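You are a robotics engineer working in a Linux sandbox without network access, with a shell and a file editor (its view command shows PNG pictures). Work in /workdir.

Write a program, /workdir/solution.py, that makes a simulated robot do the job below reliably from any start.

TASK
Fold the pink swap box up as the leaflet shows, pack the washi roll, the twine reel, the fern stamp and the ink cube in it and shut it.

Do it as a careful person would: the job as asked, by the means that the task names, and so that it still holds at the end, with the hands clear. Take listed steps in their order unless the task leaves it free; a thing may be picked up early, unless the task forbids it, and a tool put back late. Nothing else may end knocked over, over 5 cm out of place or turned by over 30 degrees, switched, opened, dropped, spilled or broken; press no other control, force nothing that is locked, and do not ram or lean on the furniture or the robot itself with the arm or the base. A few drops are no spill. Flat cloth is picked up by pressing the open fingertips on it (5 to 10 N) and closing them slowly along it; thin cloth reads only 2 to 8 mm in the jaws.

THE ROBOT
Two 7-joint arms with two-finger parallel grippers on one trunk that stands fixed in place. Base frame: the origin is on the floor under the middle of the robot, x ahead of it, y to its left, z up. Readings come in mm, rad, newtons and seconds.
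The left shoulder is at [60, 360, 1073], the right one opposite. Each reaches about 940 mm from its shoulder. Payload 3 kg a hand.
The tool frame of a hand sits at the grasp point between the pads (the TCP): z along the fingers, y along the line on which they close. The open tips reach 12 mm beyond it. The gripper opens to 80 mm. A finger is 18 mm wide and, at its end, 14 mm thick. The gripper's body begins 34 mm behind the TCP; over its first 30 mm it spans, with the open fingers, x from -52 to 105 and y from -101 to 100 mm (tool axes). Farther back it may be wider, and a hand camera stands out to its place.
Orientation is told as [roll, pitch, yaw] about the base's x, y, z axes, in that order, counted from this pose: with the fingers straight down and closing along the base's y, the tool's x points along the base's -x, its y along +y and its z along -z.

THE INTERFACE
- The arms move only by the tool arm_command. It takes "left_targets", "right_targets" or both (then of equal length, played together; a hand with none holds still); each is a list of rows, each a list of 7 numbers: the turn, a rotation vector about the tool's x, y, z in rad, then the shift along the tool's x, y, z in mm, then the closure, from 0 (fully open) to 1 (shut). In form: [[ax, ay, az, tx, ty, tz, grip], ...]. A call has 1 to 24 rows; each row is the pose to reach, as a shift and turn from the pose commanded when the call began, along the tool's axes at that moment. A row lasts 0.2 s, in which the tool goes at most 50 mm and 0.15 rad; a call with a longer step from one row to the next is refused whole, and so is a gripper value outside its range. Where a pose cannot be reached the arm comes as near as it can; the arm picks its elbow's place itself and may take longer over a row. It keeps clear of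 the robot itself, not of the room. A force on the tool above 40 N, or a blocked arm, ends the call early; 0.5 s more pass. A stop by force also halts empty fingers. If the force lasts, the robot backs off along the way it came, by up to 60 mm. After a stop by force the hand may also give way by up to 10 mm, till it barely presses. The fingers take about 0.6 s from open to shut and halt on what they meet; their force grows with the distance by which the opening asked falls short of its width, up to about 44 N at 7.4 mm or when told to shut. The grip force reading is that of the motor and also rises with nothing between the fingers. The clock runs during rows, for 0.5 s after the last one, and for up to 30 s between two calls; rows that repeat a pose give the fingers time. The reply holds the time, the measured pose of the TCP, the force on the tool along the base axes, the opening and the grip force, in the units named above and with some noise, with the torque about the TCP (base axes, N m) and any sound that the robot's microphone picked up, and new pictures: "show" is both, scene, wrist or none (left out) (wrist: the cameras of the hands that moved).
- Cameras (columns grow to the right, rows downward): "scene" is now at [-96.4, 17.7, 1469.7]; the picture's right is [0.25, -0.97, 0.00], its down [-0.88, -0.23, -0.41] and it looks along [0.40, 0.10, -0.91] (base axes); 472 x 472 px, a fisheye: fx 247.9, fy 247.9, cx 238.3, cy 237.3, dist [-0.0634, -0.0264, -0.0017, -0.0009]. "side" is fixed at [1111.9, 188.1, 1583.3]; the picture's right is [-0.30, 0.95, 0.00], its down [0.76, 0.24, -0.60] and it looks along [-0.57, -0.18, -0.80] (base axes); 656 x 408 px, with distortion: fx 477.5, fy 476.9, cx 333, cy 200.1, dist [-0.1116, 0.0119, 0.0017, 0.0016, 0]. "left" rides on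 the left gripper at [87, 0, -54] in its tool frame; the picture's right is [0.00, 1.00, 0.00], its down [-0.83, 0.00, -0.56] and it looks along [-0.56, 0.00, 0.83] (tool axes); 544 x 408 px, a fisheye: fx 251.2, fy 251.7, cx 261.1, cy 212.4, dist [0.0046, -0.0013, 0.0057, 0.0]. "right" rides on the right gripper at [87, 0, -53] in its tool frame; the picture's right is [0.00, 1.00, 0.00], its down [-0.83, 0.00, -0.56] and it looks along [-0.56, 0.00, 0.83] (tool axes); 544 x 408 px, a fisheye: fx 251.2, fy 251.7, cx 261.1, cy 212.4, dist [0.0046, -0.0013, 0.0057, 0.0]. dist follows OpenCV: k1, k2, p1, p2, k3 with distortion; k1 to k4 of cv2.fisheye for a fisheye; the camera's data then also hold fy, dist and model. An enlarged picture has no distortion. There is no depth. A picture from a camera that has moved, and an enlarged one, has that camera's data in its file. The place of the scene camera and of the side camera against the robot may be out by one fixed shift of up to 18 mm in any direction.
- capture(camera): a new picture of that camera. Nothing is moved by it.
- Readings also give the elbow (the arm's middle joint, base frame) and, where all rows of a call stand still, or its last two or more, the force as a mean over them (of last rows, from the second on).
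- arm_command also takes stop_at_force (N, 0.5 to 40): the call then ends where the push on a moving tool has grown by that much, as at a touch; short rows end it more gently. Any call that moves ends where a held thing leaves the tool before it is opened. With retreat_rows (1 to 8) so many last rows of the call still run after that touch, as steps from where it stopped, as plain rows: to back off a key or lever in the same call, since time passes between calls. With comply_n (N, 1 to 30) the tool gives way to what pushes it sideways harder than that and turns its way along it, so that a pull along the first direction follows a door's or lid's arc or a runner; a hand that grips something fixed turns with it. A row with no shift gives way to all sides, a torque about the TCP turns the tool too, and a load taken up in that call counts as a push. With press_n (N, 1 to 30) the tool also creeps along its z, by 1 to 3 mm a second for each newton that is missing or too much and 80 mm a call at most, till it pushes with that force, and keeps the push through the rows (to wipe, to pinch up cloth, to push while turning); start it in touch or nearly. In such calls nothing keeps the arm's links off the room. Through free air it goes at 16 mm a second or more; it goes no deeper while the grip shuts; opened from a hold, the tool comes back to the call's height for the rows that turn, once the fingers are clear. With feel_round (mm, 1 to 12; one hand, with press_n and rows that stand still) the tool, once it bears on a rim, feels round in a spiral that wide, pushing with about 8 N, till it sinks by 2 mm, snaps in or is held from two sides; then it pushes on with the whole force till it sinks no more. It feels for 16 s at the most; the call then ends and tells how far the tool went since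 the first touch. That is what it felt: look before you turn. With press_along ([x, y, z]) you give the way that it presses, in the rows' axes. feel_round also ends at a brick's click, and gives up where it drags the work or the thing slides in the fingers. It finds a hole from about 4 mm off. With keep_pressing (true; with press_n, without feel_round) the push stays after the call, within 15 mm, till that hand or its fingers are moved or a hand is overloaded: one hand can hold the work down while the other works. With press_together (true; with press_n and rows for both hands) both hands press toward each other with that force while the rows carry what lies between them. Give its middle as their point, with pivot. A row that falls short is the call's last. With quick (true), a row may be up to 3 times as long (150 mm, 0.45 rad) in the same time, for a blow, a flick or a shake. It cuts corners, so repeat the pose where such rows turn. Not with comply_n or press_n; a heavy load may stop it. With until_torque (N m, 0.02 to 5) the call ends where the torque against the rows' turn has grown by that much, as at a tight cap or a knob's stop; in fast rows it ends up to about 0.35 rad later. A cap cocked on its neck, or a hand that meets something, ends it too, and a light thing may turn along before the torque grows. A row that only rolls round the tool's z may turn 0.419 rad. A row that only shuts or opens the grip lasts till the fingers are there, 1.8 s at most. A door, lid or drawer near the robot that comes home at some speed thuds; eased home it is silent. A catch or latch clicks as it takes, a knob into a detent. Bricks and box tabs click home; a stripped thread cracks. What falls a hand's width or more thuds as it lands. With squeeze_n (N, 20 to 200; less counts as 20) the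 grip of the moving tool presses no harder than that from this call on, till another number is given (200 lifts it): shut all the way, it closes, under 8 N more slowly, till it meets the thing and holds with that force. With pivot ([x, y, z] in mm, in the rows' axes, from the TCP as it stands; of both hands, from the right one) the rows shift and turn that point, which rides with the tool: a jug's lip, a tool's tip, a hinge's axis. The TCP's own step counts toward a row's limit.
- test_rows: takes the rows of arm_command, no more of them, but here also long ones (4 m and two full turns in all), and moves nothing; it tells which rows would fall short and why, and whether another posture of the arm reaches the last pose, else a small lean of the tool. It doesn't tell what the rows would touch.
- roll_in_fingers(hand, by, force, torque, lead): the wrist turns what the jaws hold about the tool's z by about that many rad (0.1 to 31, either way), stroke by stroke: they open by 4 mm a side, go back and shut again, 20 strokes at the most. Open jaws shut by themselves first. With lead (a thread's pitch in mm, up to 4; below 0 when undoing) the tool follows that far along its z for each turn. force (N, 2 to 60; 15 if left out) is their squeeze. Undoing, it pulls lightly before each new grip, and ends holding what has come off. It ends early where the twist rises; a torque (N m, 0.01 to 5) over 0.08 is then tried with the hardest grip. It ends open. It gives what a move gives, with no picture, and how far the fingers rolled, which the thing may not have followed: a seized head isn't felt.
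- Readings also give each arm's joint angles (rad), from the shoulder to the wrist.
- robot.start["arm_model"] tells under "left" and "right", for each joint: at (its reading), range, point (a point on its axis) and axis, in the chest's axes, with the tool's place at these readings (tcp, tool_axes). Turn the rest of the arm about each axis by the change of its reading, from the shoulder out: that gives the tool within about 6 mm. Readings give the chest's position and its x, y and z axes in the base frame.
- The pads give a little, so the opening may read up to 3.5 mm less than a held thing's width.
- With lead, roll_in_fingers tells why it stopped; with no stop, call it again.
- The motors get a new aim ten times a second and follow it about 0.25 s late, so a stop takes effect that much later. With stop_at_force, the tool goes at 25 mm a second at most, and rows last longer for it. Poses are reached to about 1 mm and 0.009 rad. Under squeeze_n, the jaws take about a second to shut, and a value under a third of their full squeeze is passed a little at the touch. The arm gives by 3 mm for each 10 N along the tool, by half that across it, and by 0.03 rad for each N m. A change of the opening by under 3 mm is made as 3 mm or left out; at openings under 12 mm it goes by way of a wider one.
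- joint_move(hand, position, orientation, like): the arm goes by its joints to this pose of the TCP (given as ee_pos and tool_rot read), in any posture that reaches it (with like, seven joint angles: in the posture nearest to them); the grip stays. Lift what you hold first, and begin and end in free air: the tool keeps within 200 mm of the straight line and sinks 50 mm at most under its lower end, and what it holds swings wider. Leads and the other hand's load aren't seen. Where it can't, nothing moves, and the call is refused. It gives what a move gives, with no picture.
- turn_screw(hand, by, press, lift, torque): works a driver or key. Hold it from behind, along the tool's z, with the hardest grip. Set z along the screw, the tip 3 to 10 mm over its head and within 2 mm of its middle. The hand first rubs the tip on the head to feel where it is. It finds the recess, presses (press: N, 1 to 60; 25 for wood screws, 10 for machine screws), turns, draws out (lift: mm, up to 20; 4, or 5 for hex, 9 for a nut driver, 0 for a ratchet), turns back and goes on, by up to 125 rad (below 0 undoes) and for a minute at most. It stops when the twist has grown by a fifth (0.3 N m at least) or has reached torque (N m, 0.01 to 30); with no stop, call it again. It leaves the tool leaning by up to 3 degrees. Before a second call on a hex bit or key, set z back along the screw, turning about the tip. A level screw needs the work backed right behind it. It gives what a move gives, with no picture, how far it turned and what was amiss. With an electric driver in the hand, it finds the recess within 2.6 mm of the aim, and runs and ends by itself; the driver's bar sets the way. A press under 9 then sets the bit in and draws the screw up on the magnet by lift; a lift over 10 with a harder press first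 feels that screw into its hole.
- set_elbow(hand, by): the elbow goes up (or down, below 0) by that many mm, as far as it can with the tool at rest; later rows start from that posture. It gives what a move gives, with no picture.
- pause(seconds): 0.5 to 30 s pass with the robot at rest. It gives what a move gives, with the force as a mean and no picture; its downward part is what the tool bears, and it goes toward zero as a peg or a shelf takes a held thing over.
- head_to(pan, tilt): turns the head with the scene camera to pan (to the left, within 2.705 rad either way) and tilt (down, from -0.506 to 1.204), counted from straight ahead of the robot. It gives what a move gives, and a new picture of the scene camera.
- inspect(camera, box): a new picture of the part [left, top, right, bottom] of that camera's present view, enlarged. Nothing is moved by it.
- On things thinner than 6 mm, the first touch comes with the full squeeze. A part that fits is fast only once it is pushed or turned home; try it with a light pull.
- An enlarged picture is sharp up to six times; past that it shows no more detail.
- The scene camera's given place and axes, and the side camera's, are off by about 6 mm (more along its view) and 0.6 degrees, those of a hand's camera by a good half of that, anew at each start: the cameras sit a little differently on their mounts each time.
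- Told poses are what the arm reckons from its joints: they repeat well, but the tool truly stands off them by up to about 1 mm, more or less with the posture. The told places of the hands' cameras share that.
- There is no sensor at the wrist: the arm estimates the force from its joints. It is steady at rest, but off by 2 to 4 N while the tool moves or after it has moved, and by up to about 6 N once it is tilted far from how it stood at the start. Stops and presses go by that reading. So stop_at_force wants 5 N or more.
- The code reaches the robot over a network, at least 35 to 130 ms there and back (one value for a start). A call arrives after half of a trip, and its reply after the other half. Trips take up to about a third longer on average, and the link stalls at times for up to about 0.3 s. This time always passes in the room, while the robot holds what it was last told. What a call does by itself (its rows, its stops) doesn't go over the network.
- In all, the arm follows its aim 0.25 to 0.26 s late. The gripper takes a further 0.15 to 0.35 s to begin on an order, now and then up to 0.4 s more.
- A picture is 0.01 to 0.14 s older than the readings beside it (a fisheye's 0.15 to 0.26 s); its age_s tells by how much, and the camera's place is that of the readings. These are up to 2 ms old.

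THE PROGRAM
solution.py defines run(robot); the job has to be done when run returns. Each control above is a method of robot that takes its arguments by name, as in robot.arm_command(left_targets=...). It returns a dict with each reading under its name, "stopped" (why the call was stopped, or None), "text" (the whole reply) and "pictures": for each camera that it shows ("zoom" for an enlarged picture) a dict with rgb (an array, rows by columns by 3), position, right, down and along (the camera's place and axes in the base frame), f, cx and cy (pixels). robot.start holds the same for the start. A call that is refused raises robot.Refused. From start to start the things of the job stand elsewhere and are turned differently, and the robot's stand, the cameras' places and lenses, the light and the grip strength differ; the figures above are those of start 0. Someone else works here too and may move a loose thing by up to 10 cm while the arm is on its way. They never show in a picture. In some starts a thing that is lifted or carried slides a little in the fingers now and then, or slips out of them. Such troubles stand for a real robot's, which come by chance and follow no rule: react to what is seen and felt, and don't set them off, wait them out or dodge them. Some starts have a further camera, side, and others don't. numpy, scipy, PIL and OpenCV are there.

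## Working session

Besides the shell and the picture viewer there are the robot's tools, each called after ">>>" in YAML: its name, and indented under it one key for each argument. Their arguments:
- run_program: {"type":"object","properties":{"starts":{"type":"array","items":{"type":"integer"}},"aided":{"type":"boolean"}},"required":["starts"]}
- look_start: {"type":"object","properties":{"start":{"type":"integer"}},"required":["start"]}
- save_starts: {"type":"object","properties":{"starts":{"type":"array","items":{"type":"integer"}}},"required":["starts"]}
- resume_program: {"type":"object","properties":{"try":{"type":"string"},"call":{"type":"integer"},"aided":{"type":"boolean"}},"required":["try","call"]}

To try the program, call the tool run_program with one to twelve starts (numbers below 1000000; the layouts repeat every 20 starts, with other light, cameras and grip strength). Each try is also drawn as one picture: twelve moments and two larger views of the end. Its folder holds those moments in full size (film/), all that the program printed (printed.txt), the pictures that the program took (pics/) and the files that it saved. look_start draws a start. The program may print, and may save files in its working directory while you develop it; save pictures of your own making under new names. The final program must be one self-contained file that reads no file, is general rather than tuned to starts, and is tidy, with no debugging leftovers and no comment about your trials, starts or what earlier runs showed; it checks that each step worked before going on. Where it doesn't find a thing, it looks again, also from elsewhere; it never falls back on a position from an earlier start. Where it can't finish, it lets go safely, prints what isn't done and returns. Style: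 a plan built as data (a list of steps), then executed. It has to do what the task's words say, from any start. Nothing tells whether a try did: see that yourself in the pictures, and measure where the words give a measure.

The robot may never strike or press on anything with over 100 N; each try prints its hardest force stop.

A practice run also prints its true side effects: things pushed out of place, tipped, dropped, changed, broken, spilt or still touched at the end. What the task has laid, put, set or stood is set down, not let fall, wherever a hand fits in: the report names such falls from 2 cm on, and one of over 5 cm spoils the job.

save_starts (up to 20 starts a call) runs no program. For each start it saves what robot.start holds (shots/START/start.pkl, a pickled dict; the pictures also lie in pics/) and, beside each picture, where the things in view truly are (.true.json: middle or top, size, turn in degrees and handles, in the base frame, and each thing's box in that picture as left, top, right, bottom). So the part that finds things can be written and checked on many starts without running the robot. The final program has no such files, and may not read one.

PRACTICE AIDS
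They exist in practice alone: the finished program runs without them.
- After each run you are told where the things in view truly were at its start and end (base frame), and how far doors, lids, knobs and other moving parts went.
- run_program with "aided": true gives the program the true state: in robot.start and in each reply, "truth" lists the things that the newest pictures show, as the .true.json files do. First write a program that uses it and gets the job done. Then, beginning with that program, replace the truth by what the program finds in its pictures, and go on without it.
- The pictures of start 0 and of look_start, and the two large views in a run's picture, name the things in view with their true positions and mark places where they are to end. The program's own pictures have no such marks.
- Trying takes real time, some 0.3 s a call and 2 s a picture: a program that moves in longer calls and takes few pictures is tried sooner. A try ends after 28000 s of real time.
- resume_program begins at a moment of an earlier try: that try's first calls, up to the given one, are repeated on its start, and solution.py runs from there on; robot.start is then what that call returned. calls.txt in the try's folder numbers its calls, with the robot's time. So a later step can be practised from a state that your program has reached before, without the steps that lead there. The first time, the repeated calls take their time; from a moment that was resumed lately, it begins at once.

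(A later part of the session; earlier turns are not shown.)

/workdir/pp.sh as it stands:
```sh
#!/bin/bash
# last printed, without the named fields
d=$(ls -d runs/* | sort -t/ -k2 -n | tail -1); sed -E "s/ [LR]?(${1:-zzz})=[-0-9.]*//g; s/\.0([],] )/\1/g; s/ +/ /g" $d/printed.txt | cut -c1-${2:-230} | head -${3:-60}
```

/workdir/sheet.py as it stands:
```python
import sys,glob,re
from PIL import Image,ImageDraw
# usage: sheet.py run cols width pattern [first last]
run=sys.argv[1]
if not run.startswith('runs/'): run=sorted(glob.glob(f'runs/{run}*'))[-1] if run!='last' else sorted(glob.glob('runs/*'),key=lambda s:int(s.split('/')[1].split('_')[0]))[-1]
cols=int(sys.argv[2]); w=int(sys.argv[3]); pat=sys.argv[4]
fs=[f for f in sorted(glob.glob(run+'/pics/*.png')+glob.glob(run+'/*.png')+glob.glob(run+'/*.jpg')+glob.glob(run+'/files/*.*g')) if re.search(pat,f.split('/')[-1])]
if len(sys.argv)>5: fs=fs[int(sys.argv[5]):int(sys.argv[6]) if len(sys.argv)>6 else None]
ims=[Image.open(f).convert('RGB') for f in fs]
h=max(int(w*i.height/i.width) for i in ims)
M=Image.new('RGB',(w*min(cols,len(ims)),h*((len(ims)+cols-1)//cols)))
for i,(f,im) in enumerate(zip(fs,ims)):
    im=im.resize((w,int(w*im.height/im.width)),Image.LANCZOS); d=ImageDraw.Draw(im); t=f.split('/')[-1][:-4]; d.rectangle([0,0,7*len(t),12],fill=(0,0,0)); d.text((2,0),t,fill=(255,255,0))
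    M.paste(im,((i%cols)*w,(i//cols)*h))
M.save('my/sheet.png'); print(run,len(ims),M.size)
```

>>> resume_program:
  try: "runs/032_start0"
  call: 179
  aided: true

```text
start 0: the program ran to its end; ended at 453 s after 85 calls; force stops 0; side effects: none; picture: runs/046_start0/film.png
truly, at the start (base frame, mm): pink swap box middle [646.0, 144.0, 761.0], turned -1.0 degrees; washi roll middle [679.0, -223.0, 774.0], turned -100.0 degrees; pink swap box inside top [646.0, 146.0, 763.0], turned -1.0 degrees; twine reel middle [665.0, -301.0, 779.0], turned -100.0 degrees; fern stamp middle [601.0, -209.0, 775.0], turned -96.0 degrees; ink cube middle [587.0, -287.0, 774.0], turned -105.0 degrees; pink swap box back wall middle [647.0, 245.0, 761.0], turned to -0.0 degrees (shut 90.0, open 0.0); box leaflet middle [855.0, 217.0, 883.0], turned -89.0 degrees; pink swap box right side middle [742.0, 143.0, 761.0], turned to 0.0 degrees (shut 90.0, open 0.0); pink swap box left side middle [551.0, 145.0, 761.0], turned to 0.0 degrees (shut 90.0, open 0.0); pink swap box right back ear middle [743.0, 243.0, 761.0], turned to 0.0 degrees (shut 90.0, open 0.0); pink swap box left back ear middle [552.0, 245.0, 761.0], turned to 0.0 degrees (shut 90.0, open 0.0); pink swap box front wall middle [645.0, 43.0, 761.0], turned to -0.0 degrees (shut 90.0, open 0.0); pink swap box lid middle [648.0, 340.0, 761.0], turned to 0.0 degrees (shut 90.0, open 0.0); pink swap box wall top middle [645.0, 19.0, 761.0], turned to 0.0 degrees (shut 90.0, open 0.0); pink swap box right lid wing middle [734.0, 342.0, 761.0], turned to 0.0 degrees (shut 90.0, open 0.0)
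truly, at the end (base frame, mm): pink swap box middle [570.0, 51.0, 761.0], turned -1.0 degrees; washi roll middle [679.0, -223.0, 774.0], turned -100.0 degrees; pink swap box inside top [570.0, 53.0, 763.0], turned -1.0 degrees; twine reel middle [665.0, -301.0, 779.0], turned -100.0 degrees; fern stamp middle [601.0, -209.0, 775.0], turned -96.0 degrees; ink cube middle [587.0, -287.0, 774.0], turned -105.0 degrees; pink swap box left side middle [495.0, 52.0, 783.0], turned to 89.0 degrees (shut 90.0, open 0.0); pink swap box lid flap middle [575.0, 317.0, 807.0], turned to 87.0 degrees (shut 90.0, open 0.0); pink swap box left back ear middle [521.0, 127.0, 783.0], turned to 91.9 degrees (shut 90.0, open 0.0); pink swap box left front ear middle [521.0, -24.0, 783.0], turned to 89.5 degrees (shut 90.0, open 0.0); pink swap box wall top middle [568.0, -25.0, 805.0], turned to 86.5 degrees (shut 90.0, open 0.0); pink swap box inner wall middle [568.0, -21.0, 784.0], turned to 92.6 degrees (shut 90.0, open 0.0); pink swap box front wall middle [568.0, -29.0, 783.0], turned to 89.3 degrees (shut 90.0, open 0.0); pink swap box back wall middle [572.0, 151.0, 764.0], turned to 5.6 degrees (shut 90.0, open 0.0); pink swap box lid middle [574.0, 246.0, 778.0], turned to 3.7 degrees (shut 90.0, open 0.0); pink swap box right lid wing middle [660.0, 247.0, 778.0], turned to 0.4 degrees (shut 90.0, open 0.0)
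truly, parts that move: pink swap box back wall turns from 90 (shut) to 0 (open) degrees: -0 at the start, -1.1 to 29 on the way, 5.6 at the end; pink swap box right side turns from 90 (shut) to 0 (open) degrees: 0 at the start, 0 to 89 on the way, 89 at the end; pink swap box left side turns from 90 (shut) to 0 (open) degrees: 0 at the start, 0 to 89 on the way, 89 at the end; pink swap box right back ear turns from 90 (shut) to 0 (open) degrees: 0 at the start, 0 to 87.8 on the way, 87.6 at the end; pink swap box left back ear turns from 90 (shut) to 0 (open) degrees: 0 at the start, 0 to 92 on the way, 91.9 at the end; pink swap box front wall turns from 90 (shut) to 0 (open) degrees: -0 at the start, -0 to 90.7 on the way, 89.3 at the end; pink swap box lid turns from 90 (shut) to 0 (open) degrees: 0 at the start, -0.3 to 27 on the way, 3.7 at the end; pink swap box wall top turns from 90 (shut) to 0 (open) degrees: 0 at the start, 0 to 88 on the way, 86.5 at the end
] w76.3 backwall=5.4 lid=3.7 lidflap=1.4 | box [569.0, 57.0, 761.0] 2.0 tilt 0
402.8 under l tip[ 42.7 305.8   6. ] F[ 0.1  0.7 -0.8] w0.0 r tip[-16.9 173.8 112.3] F[-0.6 -0.3 -0.3] w76.3 backwall=5.4 lid=3.7 lidflap=1.4 | box [569.0, 57.0, 761.0] 2.0 tilt 0
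405.9 lid low l tip[ 42.7 305.8   6.1] F[ 1.4 -0.  -1.7] w0.0 r tip[-23.  193.1  16.9] F[ 0.2 -1.5  2.2] w76.3 backwall=5.5 lid=4.7 lidflap=1.4 | box [565.0, 56.0, 774.0] 1.0 tilt 7
410.2 hold l tip[ 42.  305.5   5.2] F[ 0.8  0.6 -4.3] w0.0 r tip[-22.4 194.1   7.1] F[-3.1 -7.6 21.5] w76.3 backwall=5.4 lid=3.7 lidflap=29.8 | box [566.0, 57.0, 777.0] 1.0 tilt 9
   OFF left 6.3
414.0 fold 170 l tip[ 43.5 241.1  13.6] F[ 0.  11.6  5.1] w0.0 r tip[-22.2 194.    6.9] F[-2.6 -7.6 21.2] w76.3 backwall=5.4 lid=3.3 lidflap=159.1 | box [566.0, 56.0, 776.0] 0.0 tilt 9
418.2 off l tip[ 42.3 343.5 109.8] F[-0.4  0.1 -1.7] w0.0 r tip[-22.1 193.9   7. ] F[-2.2 -7.3 20.9] w76.3 backwall=5.4 lid=3.3 lidflap=87.8 | box [565.0, 56.0, 776.0] 0.0 tilt 9
   OFF right 11.4
421.0 rest l tip[ 42.8 343.5 108.9] F[ 0.6  0.2 -1.5] w0.0 r tip[-22.6 170.6 112.6] F[1.5 0.3 0.4] w76.3 backwall=5.3 lid=3.8 lidflap=87.8 | box [566.0, 54.0, 761.0] 1.0 tilt 0
430.8 under l tip[ 29.3 250.1 169.6] F[ 1.6 -1.1 -1.8] w76.0 r tip[-108.2  183.8    9.6] F[ 0.6 -0.7  1.1] w0.0 backwall=5.6 lid=4.1 lidflap=87.8 | box [570.0, 51.0, 761.0] -1.0 tilt 0
434.7 lid low l tip[ 17.1 194.7  17. ] F[ 0.9 -0.9 -0.5] w75.6 r tip[-107.7  183.4    9.6] F[ 0.3 -0.1  1.2] w0.0 backwall=5.6 lid=4.1 lidflap=87.0 | box [570.0, 52.0, 769.0] -1.0 tilt 5
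439.2 hold l tip[ 16.6 195.    6.6] F[-6.5  2.3 21.7] w76.0 r tip[-108.1  183.4    9.9] F[0.4 0.1 1.3] w0.0 backwall=5.6 lid=3.1 lidflap=87.0 | box [570.0, 52.0, 776.0] -1.0 tilt 9
441.5 fold 112 l tip[ 16.6 195.    6.6] F[-6.8  2.4 21.9] w76.0 r tip[-72.1 183.2  17.7] F[-3.  -0.9  2. ] w0.0 backwall=5.6 lid=3.1 lidflap=87.0 | box [570.0, 52.0, 776.0] -1.0 tilt 9
445.8 off l tip[ 16.6 195.    6.6] F[-6.5  2.3 21.7] w76.0 r tip[-145.4  183.2  110.2] F[ 0.6 -1.3 -0.9] w0.0 backwall=5.6 lid=3.1 lidflap=87.0 | box [570.0, 52.0, 776.0] -1.0 tilt 9
   OFF left 8.0
448.5 rest l tip[ 15.8 173.8 116.2] F[ 1.5 -0.7 -2.1] w76.0 r tip[-144.7  183.5  110.2] F[ 0.5 -1.3 -0.5] w0.0 backwall=5.6 lid=3.7 lidflap=87.0 | box [570.0, 51.0, 761.0] -1.0 tilt 0
452.7 end l tip[ 36.6 335.  180.1] F[ 0.4 -1.2 -0.6] w76.0 r tip[-153.6   -1.4  121.7] F[-2.2 -1.  -2. ] w0.0 backwall=5.6 lid=3.7 lidflap=87.0 | box [570.0, 51.0, 761.0] -1.0 tilt 0
```

```bash
cd /workdir && ./pp.sh 'side' 200 32; python3 sheet.py last 3 640 'zoom' -6
```

```text
310.3 seat 42 r tip[ 0. -62.9 45.6] F[-3.4 -0.8 7.7] w0.0 frontwall=89.4 innerwall=98.6 walltop=80.3 | box [550, 141, 761] 2.0 tilt 0
311.8 seat 38 r tip[ -0. -63. 45.1] F[-3.2 -1.2 12.7] w0.0 frontwall=89.8 innerwall=98.5 walltop=80.4 | box [550, 141, 761] 2.0 tilt 0
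313.1 seat 35 r tip[ 0.1 -61.9 45.1] F[-6.2 -3.1 19.3] w0.0 frontwall=90.6 innerwall=94.4 walltop=84.6 | box [550, 141, 761] 2.0 tilt 0
314.3 seat 32 r tip[ 0.1 -61.8 44.8] F[-8. -3.3 23.5] w0.0 frontwall=90.7 innerwall=91.5 walltop=87.5 | box [550, 141, 761] 2.0 tilt 0
315.9 seated r tip[ -0.2 -63.4 70.1] F[-2. 0.4 0.6] w0.0 frontwall=89.3 innerwall=91.1 walltop=88.0 | box [550, 140, 762] 2.0 tilt 0
324.9 shifted r tip[ -0.3 -76.1 24.8] F[ 0.4 -0.4 -0.9] w9.4 | box [570, 59, 762] 0.0 tilt 0
326.2 tipped r tip[ 0.2 -78.6 24.6] F[-0.3 -1. -2. ] w9.4 backwall=-1.1 | box [570, 59, 768] 0.0 tilt 4
 OFF left 4.0
329.9 under l tip[ 1.1 299.9 7.6] F[ 0.8 9.1 -1.2] w0.0 r tip[ 0.9 -82.6 24.6] F[-0.6 -8.3 1. ] w9.7 lid=1.0 | box [571, 54, 765] 0.0 tilt 3
 OFF right 5.0
331.2 flat l tip[ 0.9 299.4 7.7] F[ 1.3 9.1 -0.2] w0.0 r tip[ 1.2 -80.8 24.6] F[ -1.1 -10.2 0.4] w9.7 lid=4.8 | box [571, 54, 762] 0.0 tilt 0
333.4 raise 20 l tip[ 0. 283.3 65. ] F[1. 5.3 0.7] w0.0 r tip[ 0.5 -78.6 24.4] F[-1.4 -6. 0.3] w9.4 lid=13.9 lidflap=1.7 | box [570, 56, 762] 0.0 tilt 0
336.2 raise 50 l tip[ -0.6 219.4 152.7] F[ 0.7 0.6 -2.3] w0.0 r tip[ -0.3 -76.5 24.5] F[-0.6 -2.1 -0.9] w9.4 lid=27.0 lidflap=2.1 | box [570, 59, 763] 0.0 tilt 1
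339.0 raise 80 l tip[ -1.6 122.4 199.5] F[-0.2 0.9 -1.9] w0.0 r tip[ -0.2 -76.6 24.5] F[-0.8 -1.9 -1.1] w9.4 lid=27.0 lidflap=2.1 | box [570, 59, 763] 0.0 tilt 1
341.1 raise 98 l tip[ -1.2 56.9 201.3] F[-0.6 1.1 -1.5] w0.0 r tip[ -0.2 -76.7 24.4] F[-0.6 -2. -1.3] w9.4 lid=26.9 lidflap=2.1 | box [570, 59, 762] 0.0 tilt 0
345.3 off l tip[ -0.4 328.7 130.1] F[ 0.9 0.2 -0.5] w0.0 r tip[ -0.2 -76.5 24.5] F[-1.9 -2.1 -0.3] w9.4 backwall=29.0 lidflap=1.5 | box [570, 59, 762] 0.0 tilt 0
350.1 over l tip[ -0.6 185.7 101.6] F[ 1. -0.4 -0.5] w0.0 r tip[ -0.2 -76.4 24.5] F[ 0.1 -2.1 0.3] w9.4 lid=10.2 lidflap=1.5 | box [570, 59, 762] 0.0 tilt 0
353.5 down l tip[ -0.3 229.1 5.1] F[ 0.4 -0.5 -0.9] w0.0 r tip[ -0.3 -76.5 24.5] F[-0.8 -1.2 0.6] w9.4 lidflap=1.4 | box [570, 59, 762] 0.0 tilt 0
361.8 rest l tip[ -0.6 199.1 159.3] F[ 0.9 -1. -1.2] w0.0 r tip[ -0.2 -76.4 24.5] F[ 0.6 -0.6 0.8] w9.4 lid=4.1 lidflap=1.4 | box [570, 59, 762] 0.0 tilt 0
364.6 end l tip[ -0.7 198.9 159.3] F[ 1.7 -0.4 -1. ] w0.0 r tip[ -0.2 -75.7 74.6] F[-1.7 -1. -0.9] w31.7 lid=4.1 lidflap=1.4 | box [570, 59, 761] 0.0 tilt 0
376.3 under l tip[106.2 235.5 8.3] F[ 1.8 -0.7 -0.7] w0.0 r tip[-22.8 61.1 139.6] F[-1.2 0.5 0.1] w76.3 backwall=5.0 lid=4.3 lidflap=1.4 | box [570, 58, 761] 2.0 tilt 0
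381.0 lid low l tip[106.5 235.1 8.2] F[ 1.1 -0.4 -1.8] w0.0 r tip[-23. 192.4 16.7] F[-1.3 -1.2 1.1] w76.3 backwall=5.1 lid=4.1 lidflap=1.4 | box [568, 58, 772] 1.0 tilt 6
385.1 hold l tip[106. 235. 8.5] F[ 1.9 0.1 -1.3] w0.0 r tip[-23.1 193. 7.3] F[-6.1 -6.3 22.2] w76.3 backwall=5.4 lid=2.6 lidflap=1.4 | box [569, 58, 775] 2.0 tilt 8
388.3 fold 112 l tip[ 70.6 235.6 19.5] F[ 0.2 0. -1.7] w0.0 r tip[-23. 193.1 7.3] F[-6.1 -6.4 22.6] w76.3 backwall=5.4 lid=2.6 lidflap=1.4 | box [569, 58, 775] 2.0 tilt 8
392.5 off l tip[144.1 235.4 108.9] F[ 1.9 -0.2 -1.8] w0.0 r tip[-23. 193.1 7.3] F[-5.9 -6. 21.8] w76.3 backwall=5.4 lid=2.6 lidflap=1.4 | box [569, 58, 775] 2.0 tilt 8
 OFF right 11.4
395.2 rest l tip[145.1 235.8 109. ] F[ 0.9 0.1 -2.1] w0.0 r tip[-22.7 171. 112.5] F[-1. -1.6 -1.8] w76.3 backwall=5.4 lid=3.7 lidflap=1.4 | box [569, 57, 761] 2.0 tilt 0
402.8 under l tip[ 42.7 305.8 6. ] F[ 0.1 0.7 -0.8] w0.0 r tip[-16.9 173.8 112.3] F[-0.6 -0.3 -0.3] w76.3 backwall=5.4 lid=3.7 lidflap=1.4 | box [569, 57, 761] 2.0 tilt 0
405.9 lid low l tip[ 42.7 305.8 6.1] F[ 1.4 -0. -1.7] w0.0 r tip[-23. 193.1 16.9] F[ 0.2 -1.5 2.2] w76.3 backwall=5.5 lid=4.7 lidflap=1.4 | box [565, 56, 774] 1.0 tilt 7
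410.2 hold l tip[ 42. 305.5 5.2] F[ 0.8 0.6 -4.3] w0.0 r tip[-22.4 194.1 7.1] F[-3.1 -7.6 21.5] w76.3 backwall=5.4 lid=3.7 lidflap=29.8 | box [566, 57, 777] 1.0 tilt 9
 OFF left 6.3
414.0 fold 170 l tip[ 43.5 241.1 13.6] F[ 0. 11.6 5.1] w0.0 r tip[-22.2 194. 6.9] F[-2.6 -7.6 21.2] w76.3 backwall=5.4 lid=3.3 lidflap=159.1 | box [566, 56, 776] 0.0 tilt 9
runs/046_start0 6 (1920, 802)
```

View /workdir/my/sheet.png

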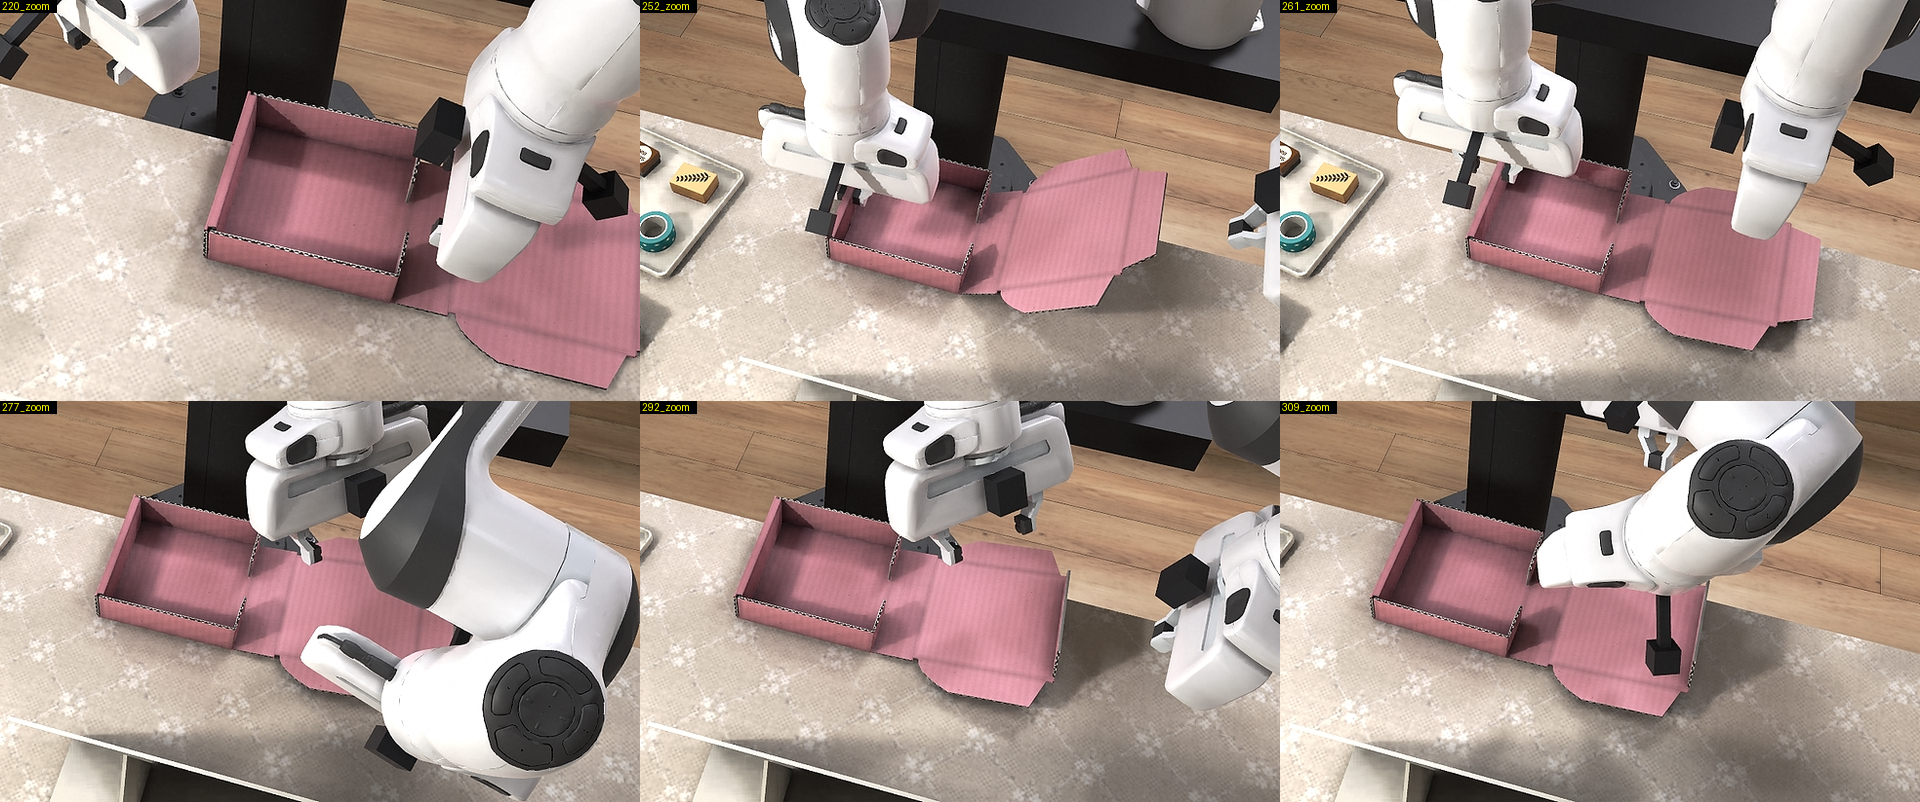

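```bash
cd /workdir && ls && wc -l lib1.py steps*.py && cat lib1.py
```

```text
__pycache__
arm.py
fake.py
lay.py
lib0.py
lib1.py
mk.sh
my
pics
pp.sh
pr.sh
runs
sheet.py
shots
solution.py
srch.py
srch2.py
srch3.py
start0
steps1.py
steps2.py
steps3.py
steps4.py
steps5.py
t1.py
viz.py
  127 lib1.py
   85 steps1.py
   48 steps2.py
   52 steps3.py
  151 steps4.py
   50 steps5.py
  513 total
import numpy as np, cv2, time, json
from scipy.spatial.transform import Rotation as Rot
from PIL import Image
np.set_printoptions(precision=1,suppress=True,linewidth=200)
R0=np.diag([-1.,1.,-1.]); D=np.pi/180
def rpy(r,p,y): return Rot.from_euler('xyz',[r,p,y]).as_matrix()@R0
def rot(ax,deg): return Rot.from_euler(ax,deg,degrees=True).as_matrix()
def V(*a): return np.array(a,float)
def down(yaw=0,lean=0,toward=0):
    """fingers down, turned by yaw; the wrist leans by lean toward the heading"""
    a=V(-np.sin(toward*D),np.cos(toward*D),0)
    return Rot.from_rotvec(a*lean*D).as_matrix()@rot('z',yaw)@R0
def project(pic,P):
    P=np.atleast_2d(np.array(P,float))-np.array(pic['position'])
    x,y,z=P@np.array(pic['right']),P@np.array(pic['down']),P@np.array(pic['along'])
    f=pic['f']; fy=pic.get('fy',f); m=pic.get('model')
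    if m=='fisheye':
        r=np.hypot(x,y)+1e-9; th=np.arctan2(r,z); k=pic['dist']
        d=th*(1+k[0]*th**2+k[1]*th**4+k[2]*th**6+k[3]*th**8)
        u,v=x/r*d,y/r*d
    else:
        u,v=x/z,y/z
        if m is not None:
            k1,k2,p1,p2,k3=pic['dist']; r2=u*u+v*v; g=1+k1*r2+k2*r2**2+k3*r2**3
            u,v=u*g+2*p1*u*v+p2*(r2+2*u*u),v*g+p1*(r2+2*v*v)+2*p2*u*v
    return np.stack([f*u+pic['cx'],fy*v+pic['cy']],1)
LOG=[]
class SystemExit_(Exception): pass
class Bot:
    def __init__(s,robot):
        s.r=robot; s.last=robot.start; s.cmd={}; s.grip={}; s.pics=dict(robot.start.get('pictures') or {}); s.T={}; s.n=0; s.mute=()
        s.o=V(0,0,0); s.B=np.eye(3)
        for h in('left','right'):
            s.sync(h); w=s.last[h+'_width']; s.grip[h]=1-w/80 if 1<w<79 else float(w<=1)
        s.note(s.last)
    def note(s,r):
        if 'left_joint angles' in r: LOG.append(dict(t=r['t'],L=list(r['left_joint angles']),R=list(r['right_joint angles']),short='out of reach' in r.get('text',''),lp=list(r['left_ee_pos']),rp=list(r['right_ee_pos']),lr=list(r['left_tool_rot']),rr=list(r['right_tool_rot'])))
        t=r.get('truth')
        if t:
            s.fresh={}
            for x in (t['things'] if isinstance(t,dict) else t): s.fresh[x['name'].replace('pink swap box','box').replace('box ','')]=x
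            s.T.update(s.fresh)
        s.pics.update(r.get('pictures') or {})
    def frame(s):
        t=s.T['box']; s.o=V(*t['centre'][:2],760); yaw=t['yaw']
        s.B=rot('z',yaw)
    def sync(s,h): s.cmd[h]=(np.array(s.last[h+'_ee_pos'],float),rpy(*s.last[h+'_tool_rot']))
    def W(s,p,R,pt=(0,0,12)):
        Rw=s.B@R; return s.o+s.B@V(*p)-Rw@V(*pt),Rw
    def tip(s,h,pt=(0,0,12)):
        return s.B.T@(V(*s.last[h+'_ee_pos'])+rpy(*s.last[h+'_tool_rot'])@V(*pt)-s.o)
    def F(s,h): return s.B.T@V(*s.last[h+'_contact_force'])
    def run(s,paths,step=40,astep=0.13,hold=0,quiet=False,**kw):
        """paths: hand -> list of (p,R[,g]) in world; all of equal length"""
        rows={h:[] for h in paths}; cur={h:(*s.cmd[h],s.grip[h]) for h in paths}
        for k in range(len(next(iter(paths.values())))):
            n=1;seg={}
            for h in paths:
                w=paths[h][k]; p0,Ra,g0=cur[h]; g=w[2] if len(w)>2 and w[2] is not None else g0
                rv=Rot.from_matrix(Ra.T@w[1]).as_rotvec(); seg[h]=(p0,Ra,g0,w[0]-p0,rv,g); cur[h]=(w[0],w[1],g)
                n=max(n,int(np.ceil(max(np.linalg.norm(w[0]-p0)/step,np.linalg.norm(rv)/astep)-1e-6)))
            for h,(p0,Ra,g0,dp,rv,g) in seg.items():
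                rows[h]+=[(p0+dp*i/n,Ra@Rot.from_rotvec(rv*i/n).as_matrix(),g0+(g-g0)*i/n) for i in range(1,n+1)]
        for h in rows: rows[h]+=[rows[h][-1]]*hold
        N=len(next(iter(rows.values())))
        for i in range(0,N,24):
            a={}
            for h in rows:
                pc,Rc=s.cmd[h]
                a[h+'_targets']=[[float(x) for x in (*Rot.from_matrix(Rc.T@Q).as_rotvec(),*(Rc.T@(q-pc)),min(1,max(0,g)))] for q,Q,g in rows[h][i:i+24]]
            s.last=s.r.arm_command(**a,**kw); s.note(s.last)
            for h in rows: s.cmd[h]=rows[h][i:i+24][-1][:2]; s.grip[h]=rows[h][i:i+24][-1][2]
            ex=[l for l in s.last['text'].split('\n') if not l.startswith(('t:','left_','right_','chest','head','left joints','right joints'))]
            ex=[l for l in ex if not l.startswith('stopped')]
            ex=[l for l in ex if not l.startswith('stops so far')]
            if ex: print('   >>',ex)
            if any('out of reach' in l for l in ex) or (s.last['stopped'] and 'passed its limit' in s.last['stopped']): s.say('ABORT '+str(s.last['stopped'])[:100]); s.zoom('side',half=260); raise SystemExit_()
            if s.last['stopped'] or 'press_n' in kw or 'comply_n' in kw:
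                for h in rows: s.sync(h)
                if s.last['stopped']: (None if 'stop_at_force' in kw and 'as much as' in s.last['stopped'] else print('   STOP',s.last['stopped'][:150])); break
        for h in rows:
            e=np.linalg.norm(V(*s.last[h+'_ee_pos'])-s.cmd[h][0])
            if e>4 and not quiet: print('   OFF',h,round(e,1))
        return s.last
    def go(s,h,p,R,g=None,pt=(0,0,12),**kw): return s.run({h:[(*s.W(p,R,pt),g)]},**kw)
    def path(s,h,L,pt=(0,0,12),**kw): return s.run({h:[(*s.W(w[0],w[1],pt),w[2] if len(w)>2 else None) for w in L]},**kw)
    def zoom(s,cam,p=(0,0,20),half=130,name=None):
        if cam in('left','right'):
            s.note(s.r.capture(camera=cam))
        pic=s.pics[cam]; P=s.o+s.B@V(*p)
        u,v=project(pic,P)[0]; half=half*pic['f']/np.linalg.norm(P-pic['position'])
        h,w=pic['rgb'].shape[:2]; half=min(half,h/2-1)
        u=min(max(u,half),w-half); v=min(max(v,half),h-half)
        r=s.r.inspect(camera=cam,box=[int(u-half),int(v-half),int(u+half),int(v+half)]); s.note(r)
        return r['pictures']['zoom']
    def angles(s):
        return ' '.join(f"{k.replace('right ','R').replace('left ','L').replace(' ','')}={v['now']:.1f}" for k,v in sorted(s.fresh.items()) if 'now' in v and abs(v['now'])>0.4 and not any(x in k for x in s.mute))+(f" | box {s.fresh['box']['centre']} {s.fresh['box']['yaw']} tilt {s.fresh['box']['tilt']}" if 'box' in s.fresh else '')
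    def say(s,tag,*hs):
        print(f"{s.last['t']:.1f}",tag,*[f"{h[0]} tip{s.tip(h)} F{s.F(h)} w{s.last[h+'_width']}" for h in hs or('left','right')],s.angles())
    def along(s,h,d): return [float(x) for x in s.cmd[h][1].T@s.B@V(*d)]
    def hold(s,h,n=20):
        s.run({h:[s.cmd[h]]},hold=8,press_n=n,keep_pressing=True,press_along=s.along(h,(0,0,-1)))
    def frame(s,look=None):
        if look: s.note(s.r.capture(camera=look))
        M={'back wall':(0,79),'front wall':(0,-79),'left side':(-74,0.5),'right side':(74,0.5)}
        F=s.fresh if 'box' in s.fresh else s.T
        A=[(0,0)];Bp=[F['box']['centre'][:2]]
        for k,v in M.items():
            if k in F: A.append(v);Bp.append(F[k]['pivot'][:2])
        A=V(*A);Bp=V(*Bp); a=A-A.mean(0); c=Bp-Bp.mean(0)
        y0=F['box']['yaw']*D
        yaw=np.arctan2((a[:,0]*c[:,1]-a[:,1]*c[:,0]).sum(),(a*c).sum()) if len(A)>1 else y0
        yaw=np.clip(yaw,y0-.5*D,y0+.5*D)
        s.yaw=yaw/D; s.B=rot('z',s.yaw); s.o=V(*(Bp.mean(0)-s.B[:2,:2]@A.mean(0)),760)
    def press(s,h,p,R,n=20,g=None,pt=(0,0,12),keep=True):
        p=V(*p); s.go(h,p+V(0,0,6),R,g=g,pt=pt)
        s.go(h,p-V(0,0,5),R,pt=pt,step=2,stop_at_force=6)
        s.run({h:[s.cmd[h]]},hold=6,press_n=n,keep_pressing=keep,press_along=s.along(h,(0,0,-1)))
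    def up(s,h,z,g=None,**k):
        p,R=s.cmd[h]; s.run({h:[(p+V(0,0,z),R,g)]},hold=1,quiet=True,**k); s.sync(h)
    def grip_to(s,h,w,hold=0,**k): s.run({h:[(*s.cmd[h],1-w/80)]},hold=hold,**k)
    def drag(s,h,goal,yaw,at=(0,20)):
        s.go(h,(*at,80),down(0),g=0)
        s.press(h,(*at,3),down(0),8,keep=False)
        p,R=s.cmd[h]; Q=rot('z',yaw-s.yaw); q=V(*goal,760)+Q@(p-s.o)
        s.run({h:[(q,Q@R)]},step=12,astep=0.04,hold=2,press_n=8)
        s.up(h,20,step=10)
```

```bash
cd /workdir && cat steps1.py steps2.py
```

```text
EDGE=500; IN=40
def look(b,half=170,p=(0,0,20)):
    b.zoom('side',p=p,half=half)
def seen(b):
    b.frame(look='side')
def place(b,Y=170,X=None):
    X=X or EDGE+IN
    seen(b); look(b,230); b.frame()
    for i in range(4):
        if np.hypot(*(b.o[:2]-(X,Y)))<3 and abs(b.yaw)<1.6: break
        h='left'; b.go(h,(10,10,70),down(0),g=0); b.sync(h)
        b.press(h,(10,10,3),down(0),10,keep=False); b.say('pressed',h)
        p,R=b.cmd[h]; Q=rot("z",-b.yaw*1.2); q=V(*(b.o+1.22*(V(X,Y,760)-b.o)))+Q@(p-b.o)
        
        for f in (1,):
            Qf=rot("z",-b.yaw*1.2*f); b.run({h:[(p+(q-p)*f,Qf@R)]},step=6,astep=0.03); b.say('drag',h)
        print('miss',b.cmd[h][0]-q)
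        b.up(h,20,step=10); b.frame(); print('box',b.o,b.yaw)
def side_arc(sx,Y,a,r=30,off=1.4):
    a=a*D; return (sx*(74+r*np.cos(a)+off*np.sin(a)),Y,1.4+r*np.sin(a)-off*np.cos(a))
def right_side(b):
    H=down(90,20,-90); Y=62; Wk=down(0,25,0); pt=(9,0,10)
    b.go('left',(140,Y+40,120),Wk,g=1,pt=pt)
    b.go('right',(-25,-120,120),H,g=0.05); b.sync('right')
    b.press('right',(-25,-50,6),H,10,keep=False); b.say('rocker')
    b.go('left',(130,Y,40),Wk,pt=pt); b.sync('left'); b.go('left',(130,Y,12),Wk,pt=pt)
    p,R=b.cmd['right']; e=V(EDGE,0,760)
    def rock(a): Q=rot('y',-a); return (e+Q@(p-e),Q@R)
    b.run({'right':[rock(10)]},astep=0.04,hold=2); b.say('tilt')
    b.go('left',(106,Y,12),Wk,pt=pt,step=10); b.say('under')
    b.run({'right':[rock(0)]},astep=0.03,hold=2); b.say('flat')
    b.hold('right',22); b.say('hold')
    for A in ((30,40,50,60),(70,80,90),(100,110,120,130),(140,150,160)):
        b.path('left',[(side_arc(1,Y,t),Wk) for t in A],pt=pt,hold=2); b.say(f'fold {A[-1]}')
    look(b)
    b.note(b.r.pause(seconds=12)); b.say('held')
    b.path('left',[(side_arc(1,Y,t),Wk) for t in (140,120,100,80,60)]+[((125,Y,40),Wk),((125,Y+60,110),Wk)],pt=pt); b.say('off')
    b.up('right',80)
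def left_side(b):
    Wk=down(180,30,180); pt=(9,0,10); Y=-56
    b.go('right',(-150,-170,110),down(150,15,180),g=1)
    H=down(-180,18,0)
    b.go('left',(40,120,120),down(-90),g=0.15); seen(b); b.go('left',(30,32,80),H); b.sync('left')
    b.press('left',(30,32,4),H,20); b.say('hold')
    b.go('right',(-145,Y-40,20),Wk,pt=pt); b.go('right',(-130,Y,-15),Wk,pt=pt); b.sync('right')
    b.go('right',(-113,Y,-15),Wk,pt=pt,step=10); b.say('under')
    for A in ((0,10),(20,30,40,50,60),(70,80,90),(100,110,120,130),(140,150,160)):
        b.path('right',[(side_arc(-1,Y,t,r=np.interp(t,(0,40),(35,30))),Wk) for t in A],pt=pt,hold=2,step=6); b.say(f'fold {A[-1]}')
    look(b)
    b.note(b.r.pause(seconds=12)); b.say('held')
    b.path('right',[(side_arc(-1,Y,t),Wk) for t in (140,120,100,80,60)]+[((-130,Y,30),Wk),((-150,Y-130,60),Wk),((-120,-190,120),down(110))],pt=pt); b.say('off')
    b.up('left',80)
def ear(b,h,sx,sy,R,top=140,w=40,z=6):
    hx,hy=80,75.5; g=1-w/80
    def at(a):
        r=np.interp(a,(0,60,90,90.1,150),(43,39,43,30,32)); t=a*D
        c=V(hx-r*np.sin(t),hy+r*np.cos(t))+1.4*V(np.cos(t),np.sin(t))
        pad=c[0]-(13.3 if a>90 else 0)
        return (sx*(pad-w/2),sy*(c[1]+9),z)
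    p=V(*at(0))+V(sx*14,0,0)
    b.go(h,p+V(0,0,60),R,g=g); b.sync(h); b.go(h,p,R,step=25)
    for A in ((0,15,30),(45,60),(75,90),(105,120,130,top)):
        b.path(h,[(at(a),R) for a in A],hold=1,step=8); b.say(f'ear {A[-1]}',h)
    b.r.pause(seconds=6)
    b.path(h,[(at(a),R) for a in (130,110,95,80)]); b.up(h,60); b.say('off',h)
def front_ears(b):
    H=down(-90)
    b.go('left',(12,100,90),H,g=0.25);b.sync('left'); seen(b); b.go('right',(0,-150,130),down(90),g=0.5)
    b.press('left',(12,95,3),H,20)
    ear(b,'right',1,-1,down(90))
    ear(b,'right',-1,-1,down(90))
    look(b); b.go('right',(0,-170,100),down(90)); b.up('left',80)
def back_ears(b):
    H=down(90)
    b.go('left',(0,190,130),down(-90),g=0.5); seen(b); b.go('right',(12,-102,90),H,g=0.25);b.sync('right')
    b.press('right',(12,-102,3),H,20)
    ear(b,'left',1,1,down(-90))
    ear(b,'left',-1,1,down(-90))
    look(b); b.go('left',(0,190,100),down(-90)); b.up('right',80)
def sides_up(b):
    h='left'; R=down(-90); w=50; g=1-w/80
    for sx in (-1,1):
        b.go(h,(sx*(98-w/2),45,66),R,g=g); b.go(h,(sx*(98-w/2),45,22),R,g=g); b.go(h,(sx*(74.4-w/2),45,22),R,step=6,hold=2); b.say('side',h)
        b.go(h,(sx*(90-w/2),45,22),R,step=6); b.go(h,(sx*(90-w/2),45,66),R); b.say('off',h)
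    look(b); b.go('left',(0,190,100),down(-90)); b.up('right',80)
def tilt(yaw,tx=0,ty=0):
    """wrist leans by tx toward +x and by ty toward +y"""
    return rot('x',-ty)@rot('y',tx)@rot('z',yaw)@R0
def flap(psi,s=36,fw=90):
    t=psi*D; f=fw*D; P=V(-79-43*np.cos(f),1.4+43*np.sin(f)); t0=f-np.pi/2
    P=P+6*V(np.sin(t0+t/2),np.cos(t0+t/2))+s*V(np.sin(t0+t),np.cos(t0+t)); n=V(-np.cos(t0+t),np.sin(t0+t))
    return P+1.4*n,n
def front_wall(b):
    H=down(-90); R=tilt(90,0,-25); h='right'; pt=(-7,0,11)
    b.go(h,(-70,-200,110),R,g=1)
    b.go('left',(10,100,110),H,g=0.25); seen(b); b.go('left',(20,45,80),H); b.sync('left')
    b.press('left',(20,45,3),H,20); b.say('hold')
    X=EDGE-b.o[0]-25
    b.go(h,(X,-182,30),R,pt=pt); b.sync(h); b.go(h,(X,-182,-12),R,pt=pt); b.go(h,(X,-166,-12),R,step=10,pt=pt); b.say('under',h)
    def at(a,X):
        t=a*D; e=V(-79-90*np.cos(t),1.4+90*np.sin(t))
        return (X,e[0]+12*np.sin(25*D),e[1]-12*np.cos(25*D))
    for A in ((0,10),(20,30,40)):
        b.path(h,[(at(a,X),R) for a in A],hold=1,step=8,pt=pt); b.say(f'wall {A[-1]}',h)
    b.path(h,[(at(50,X+10),R),(at(60,X+20),R),((-35,*flap(0,36,75)[0]),R),((-35,*flap(0,36,90)[0]),R)],hold=1,step=8,pt=pt); b.say('wall up',h)
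def roll1(b):
    h='right'; X=-35; R=tilt(90,0,-25); pt=(-7,0,11)
    for A in (((15,38),(30,38)),((45,36),(60,34)),((75,30),(90,28))):
        b.path(h,[((X,*flap(*a)[0]),R) for a in A],pt=pt,step=6,hold=2); b.say(f'roll {A[-1]}',h)
        if A[-1][0] in(30,90): look(b)
def roll_off(b):
    h='right'; X=-35; R=tilt(90,0,-25); pt=(-7,0,11)
    b.note(b.r.pause(seconds=5)); b.say('held',h)
    b.path(h,[((X,*flap(60,34)[0]),R),((X,-80,85),R),((X,-130,100),R)],pt=pt,step=10); b.say('off',h)
    b.up('left',60); look(b)
def jaws(P,ya,ty,X):
    """finger B's inner corner at P, finger A's at ya"""
    w=(P[0]-ya)/np.cos(ty*D)
    return ((X,*P),tilt(180,0,ty),(0,-w/2,12)),1-w/80
def roll2(b):
    h='right'; X=0; H=down(-90,15,90)
    b.go('left',(12,100,70),H,g=0.25); seen(b); b.press('left',(12,100,5),H,15); b.say('hold')
    def at(psi,ya,ty,s=28,fw=90):
        P,n=flap(psi,s,fw); u=V(np.cos(ty*D),-np.sin(ty*D))
        if n@u<0: P=P-12*u
        a,g=jaws(P,ya,ty,X); return (*b.W(*a),g)
    b.go(h,(X,-160,100),tilt(180,0,-20),g=0.4); b.sync(h)
    for A in (((50,-175,-20,30,40),(55,-145,-20,30,60)),((65,-120,-20,30,80),(75,-104,-20,30,88)),((85,-84,-20),(90,-80.4,-20)),((105,-80.4,-18),(120,-80.4,-15)),((135,-80.4,-10,31),(150,-80.4,-5,34)),((163,-80.4,0,34),)):
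        b.run({h:[at(*a) for a in A]},step=4,astep=0.05,hold=2); b.say(f'roll {A[-1]}',h)
        if A[-1][0] in(90,150): look(b)
    p,R=b.W((X,-76,9),down(180))
    b.run({h:[(p,R,1)]},step=2,hold=6,squeeze_n=30); b.say('pinch',h); look(b)
    b.grip_to(h,40,hold=2); b.up(h,55); b.say('off',h); b.go(h,(-30,-200,100),down(150)); b.up('left',70); look(b); b.say('end')
```

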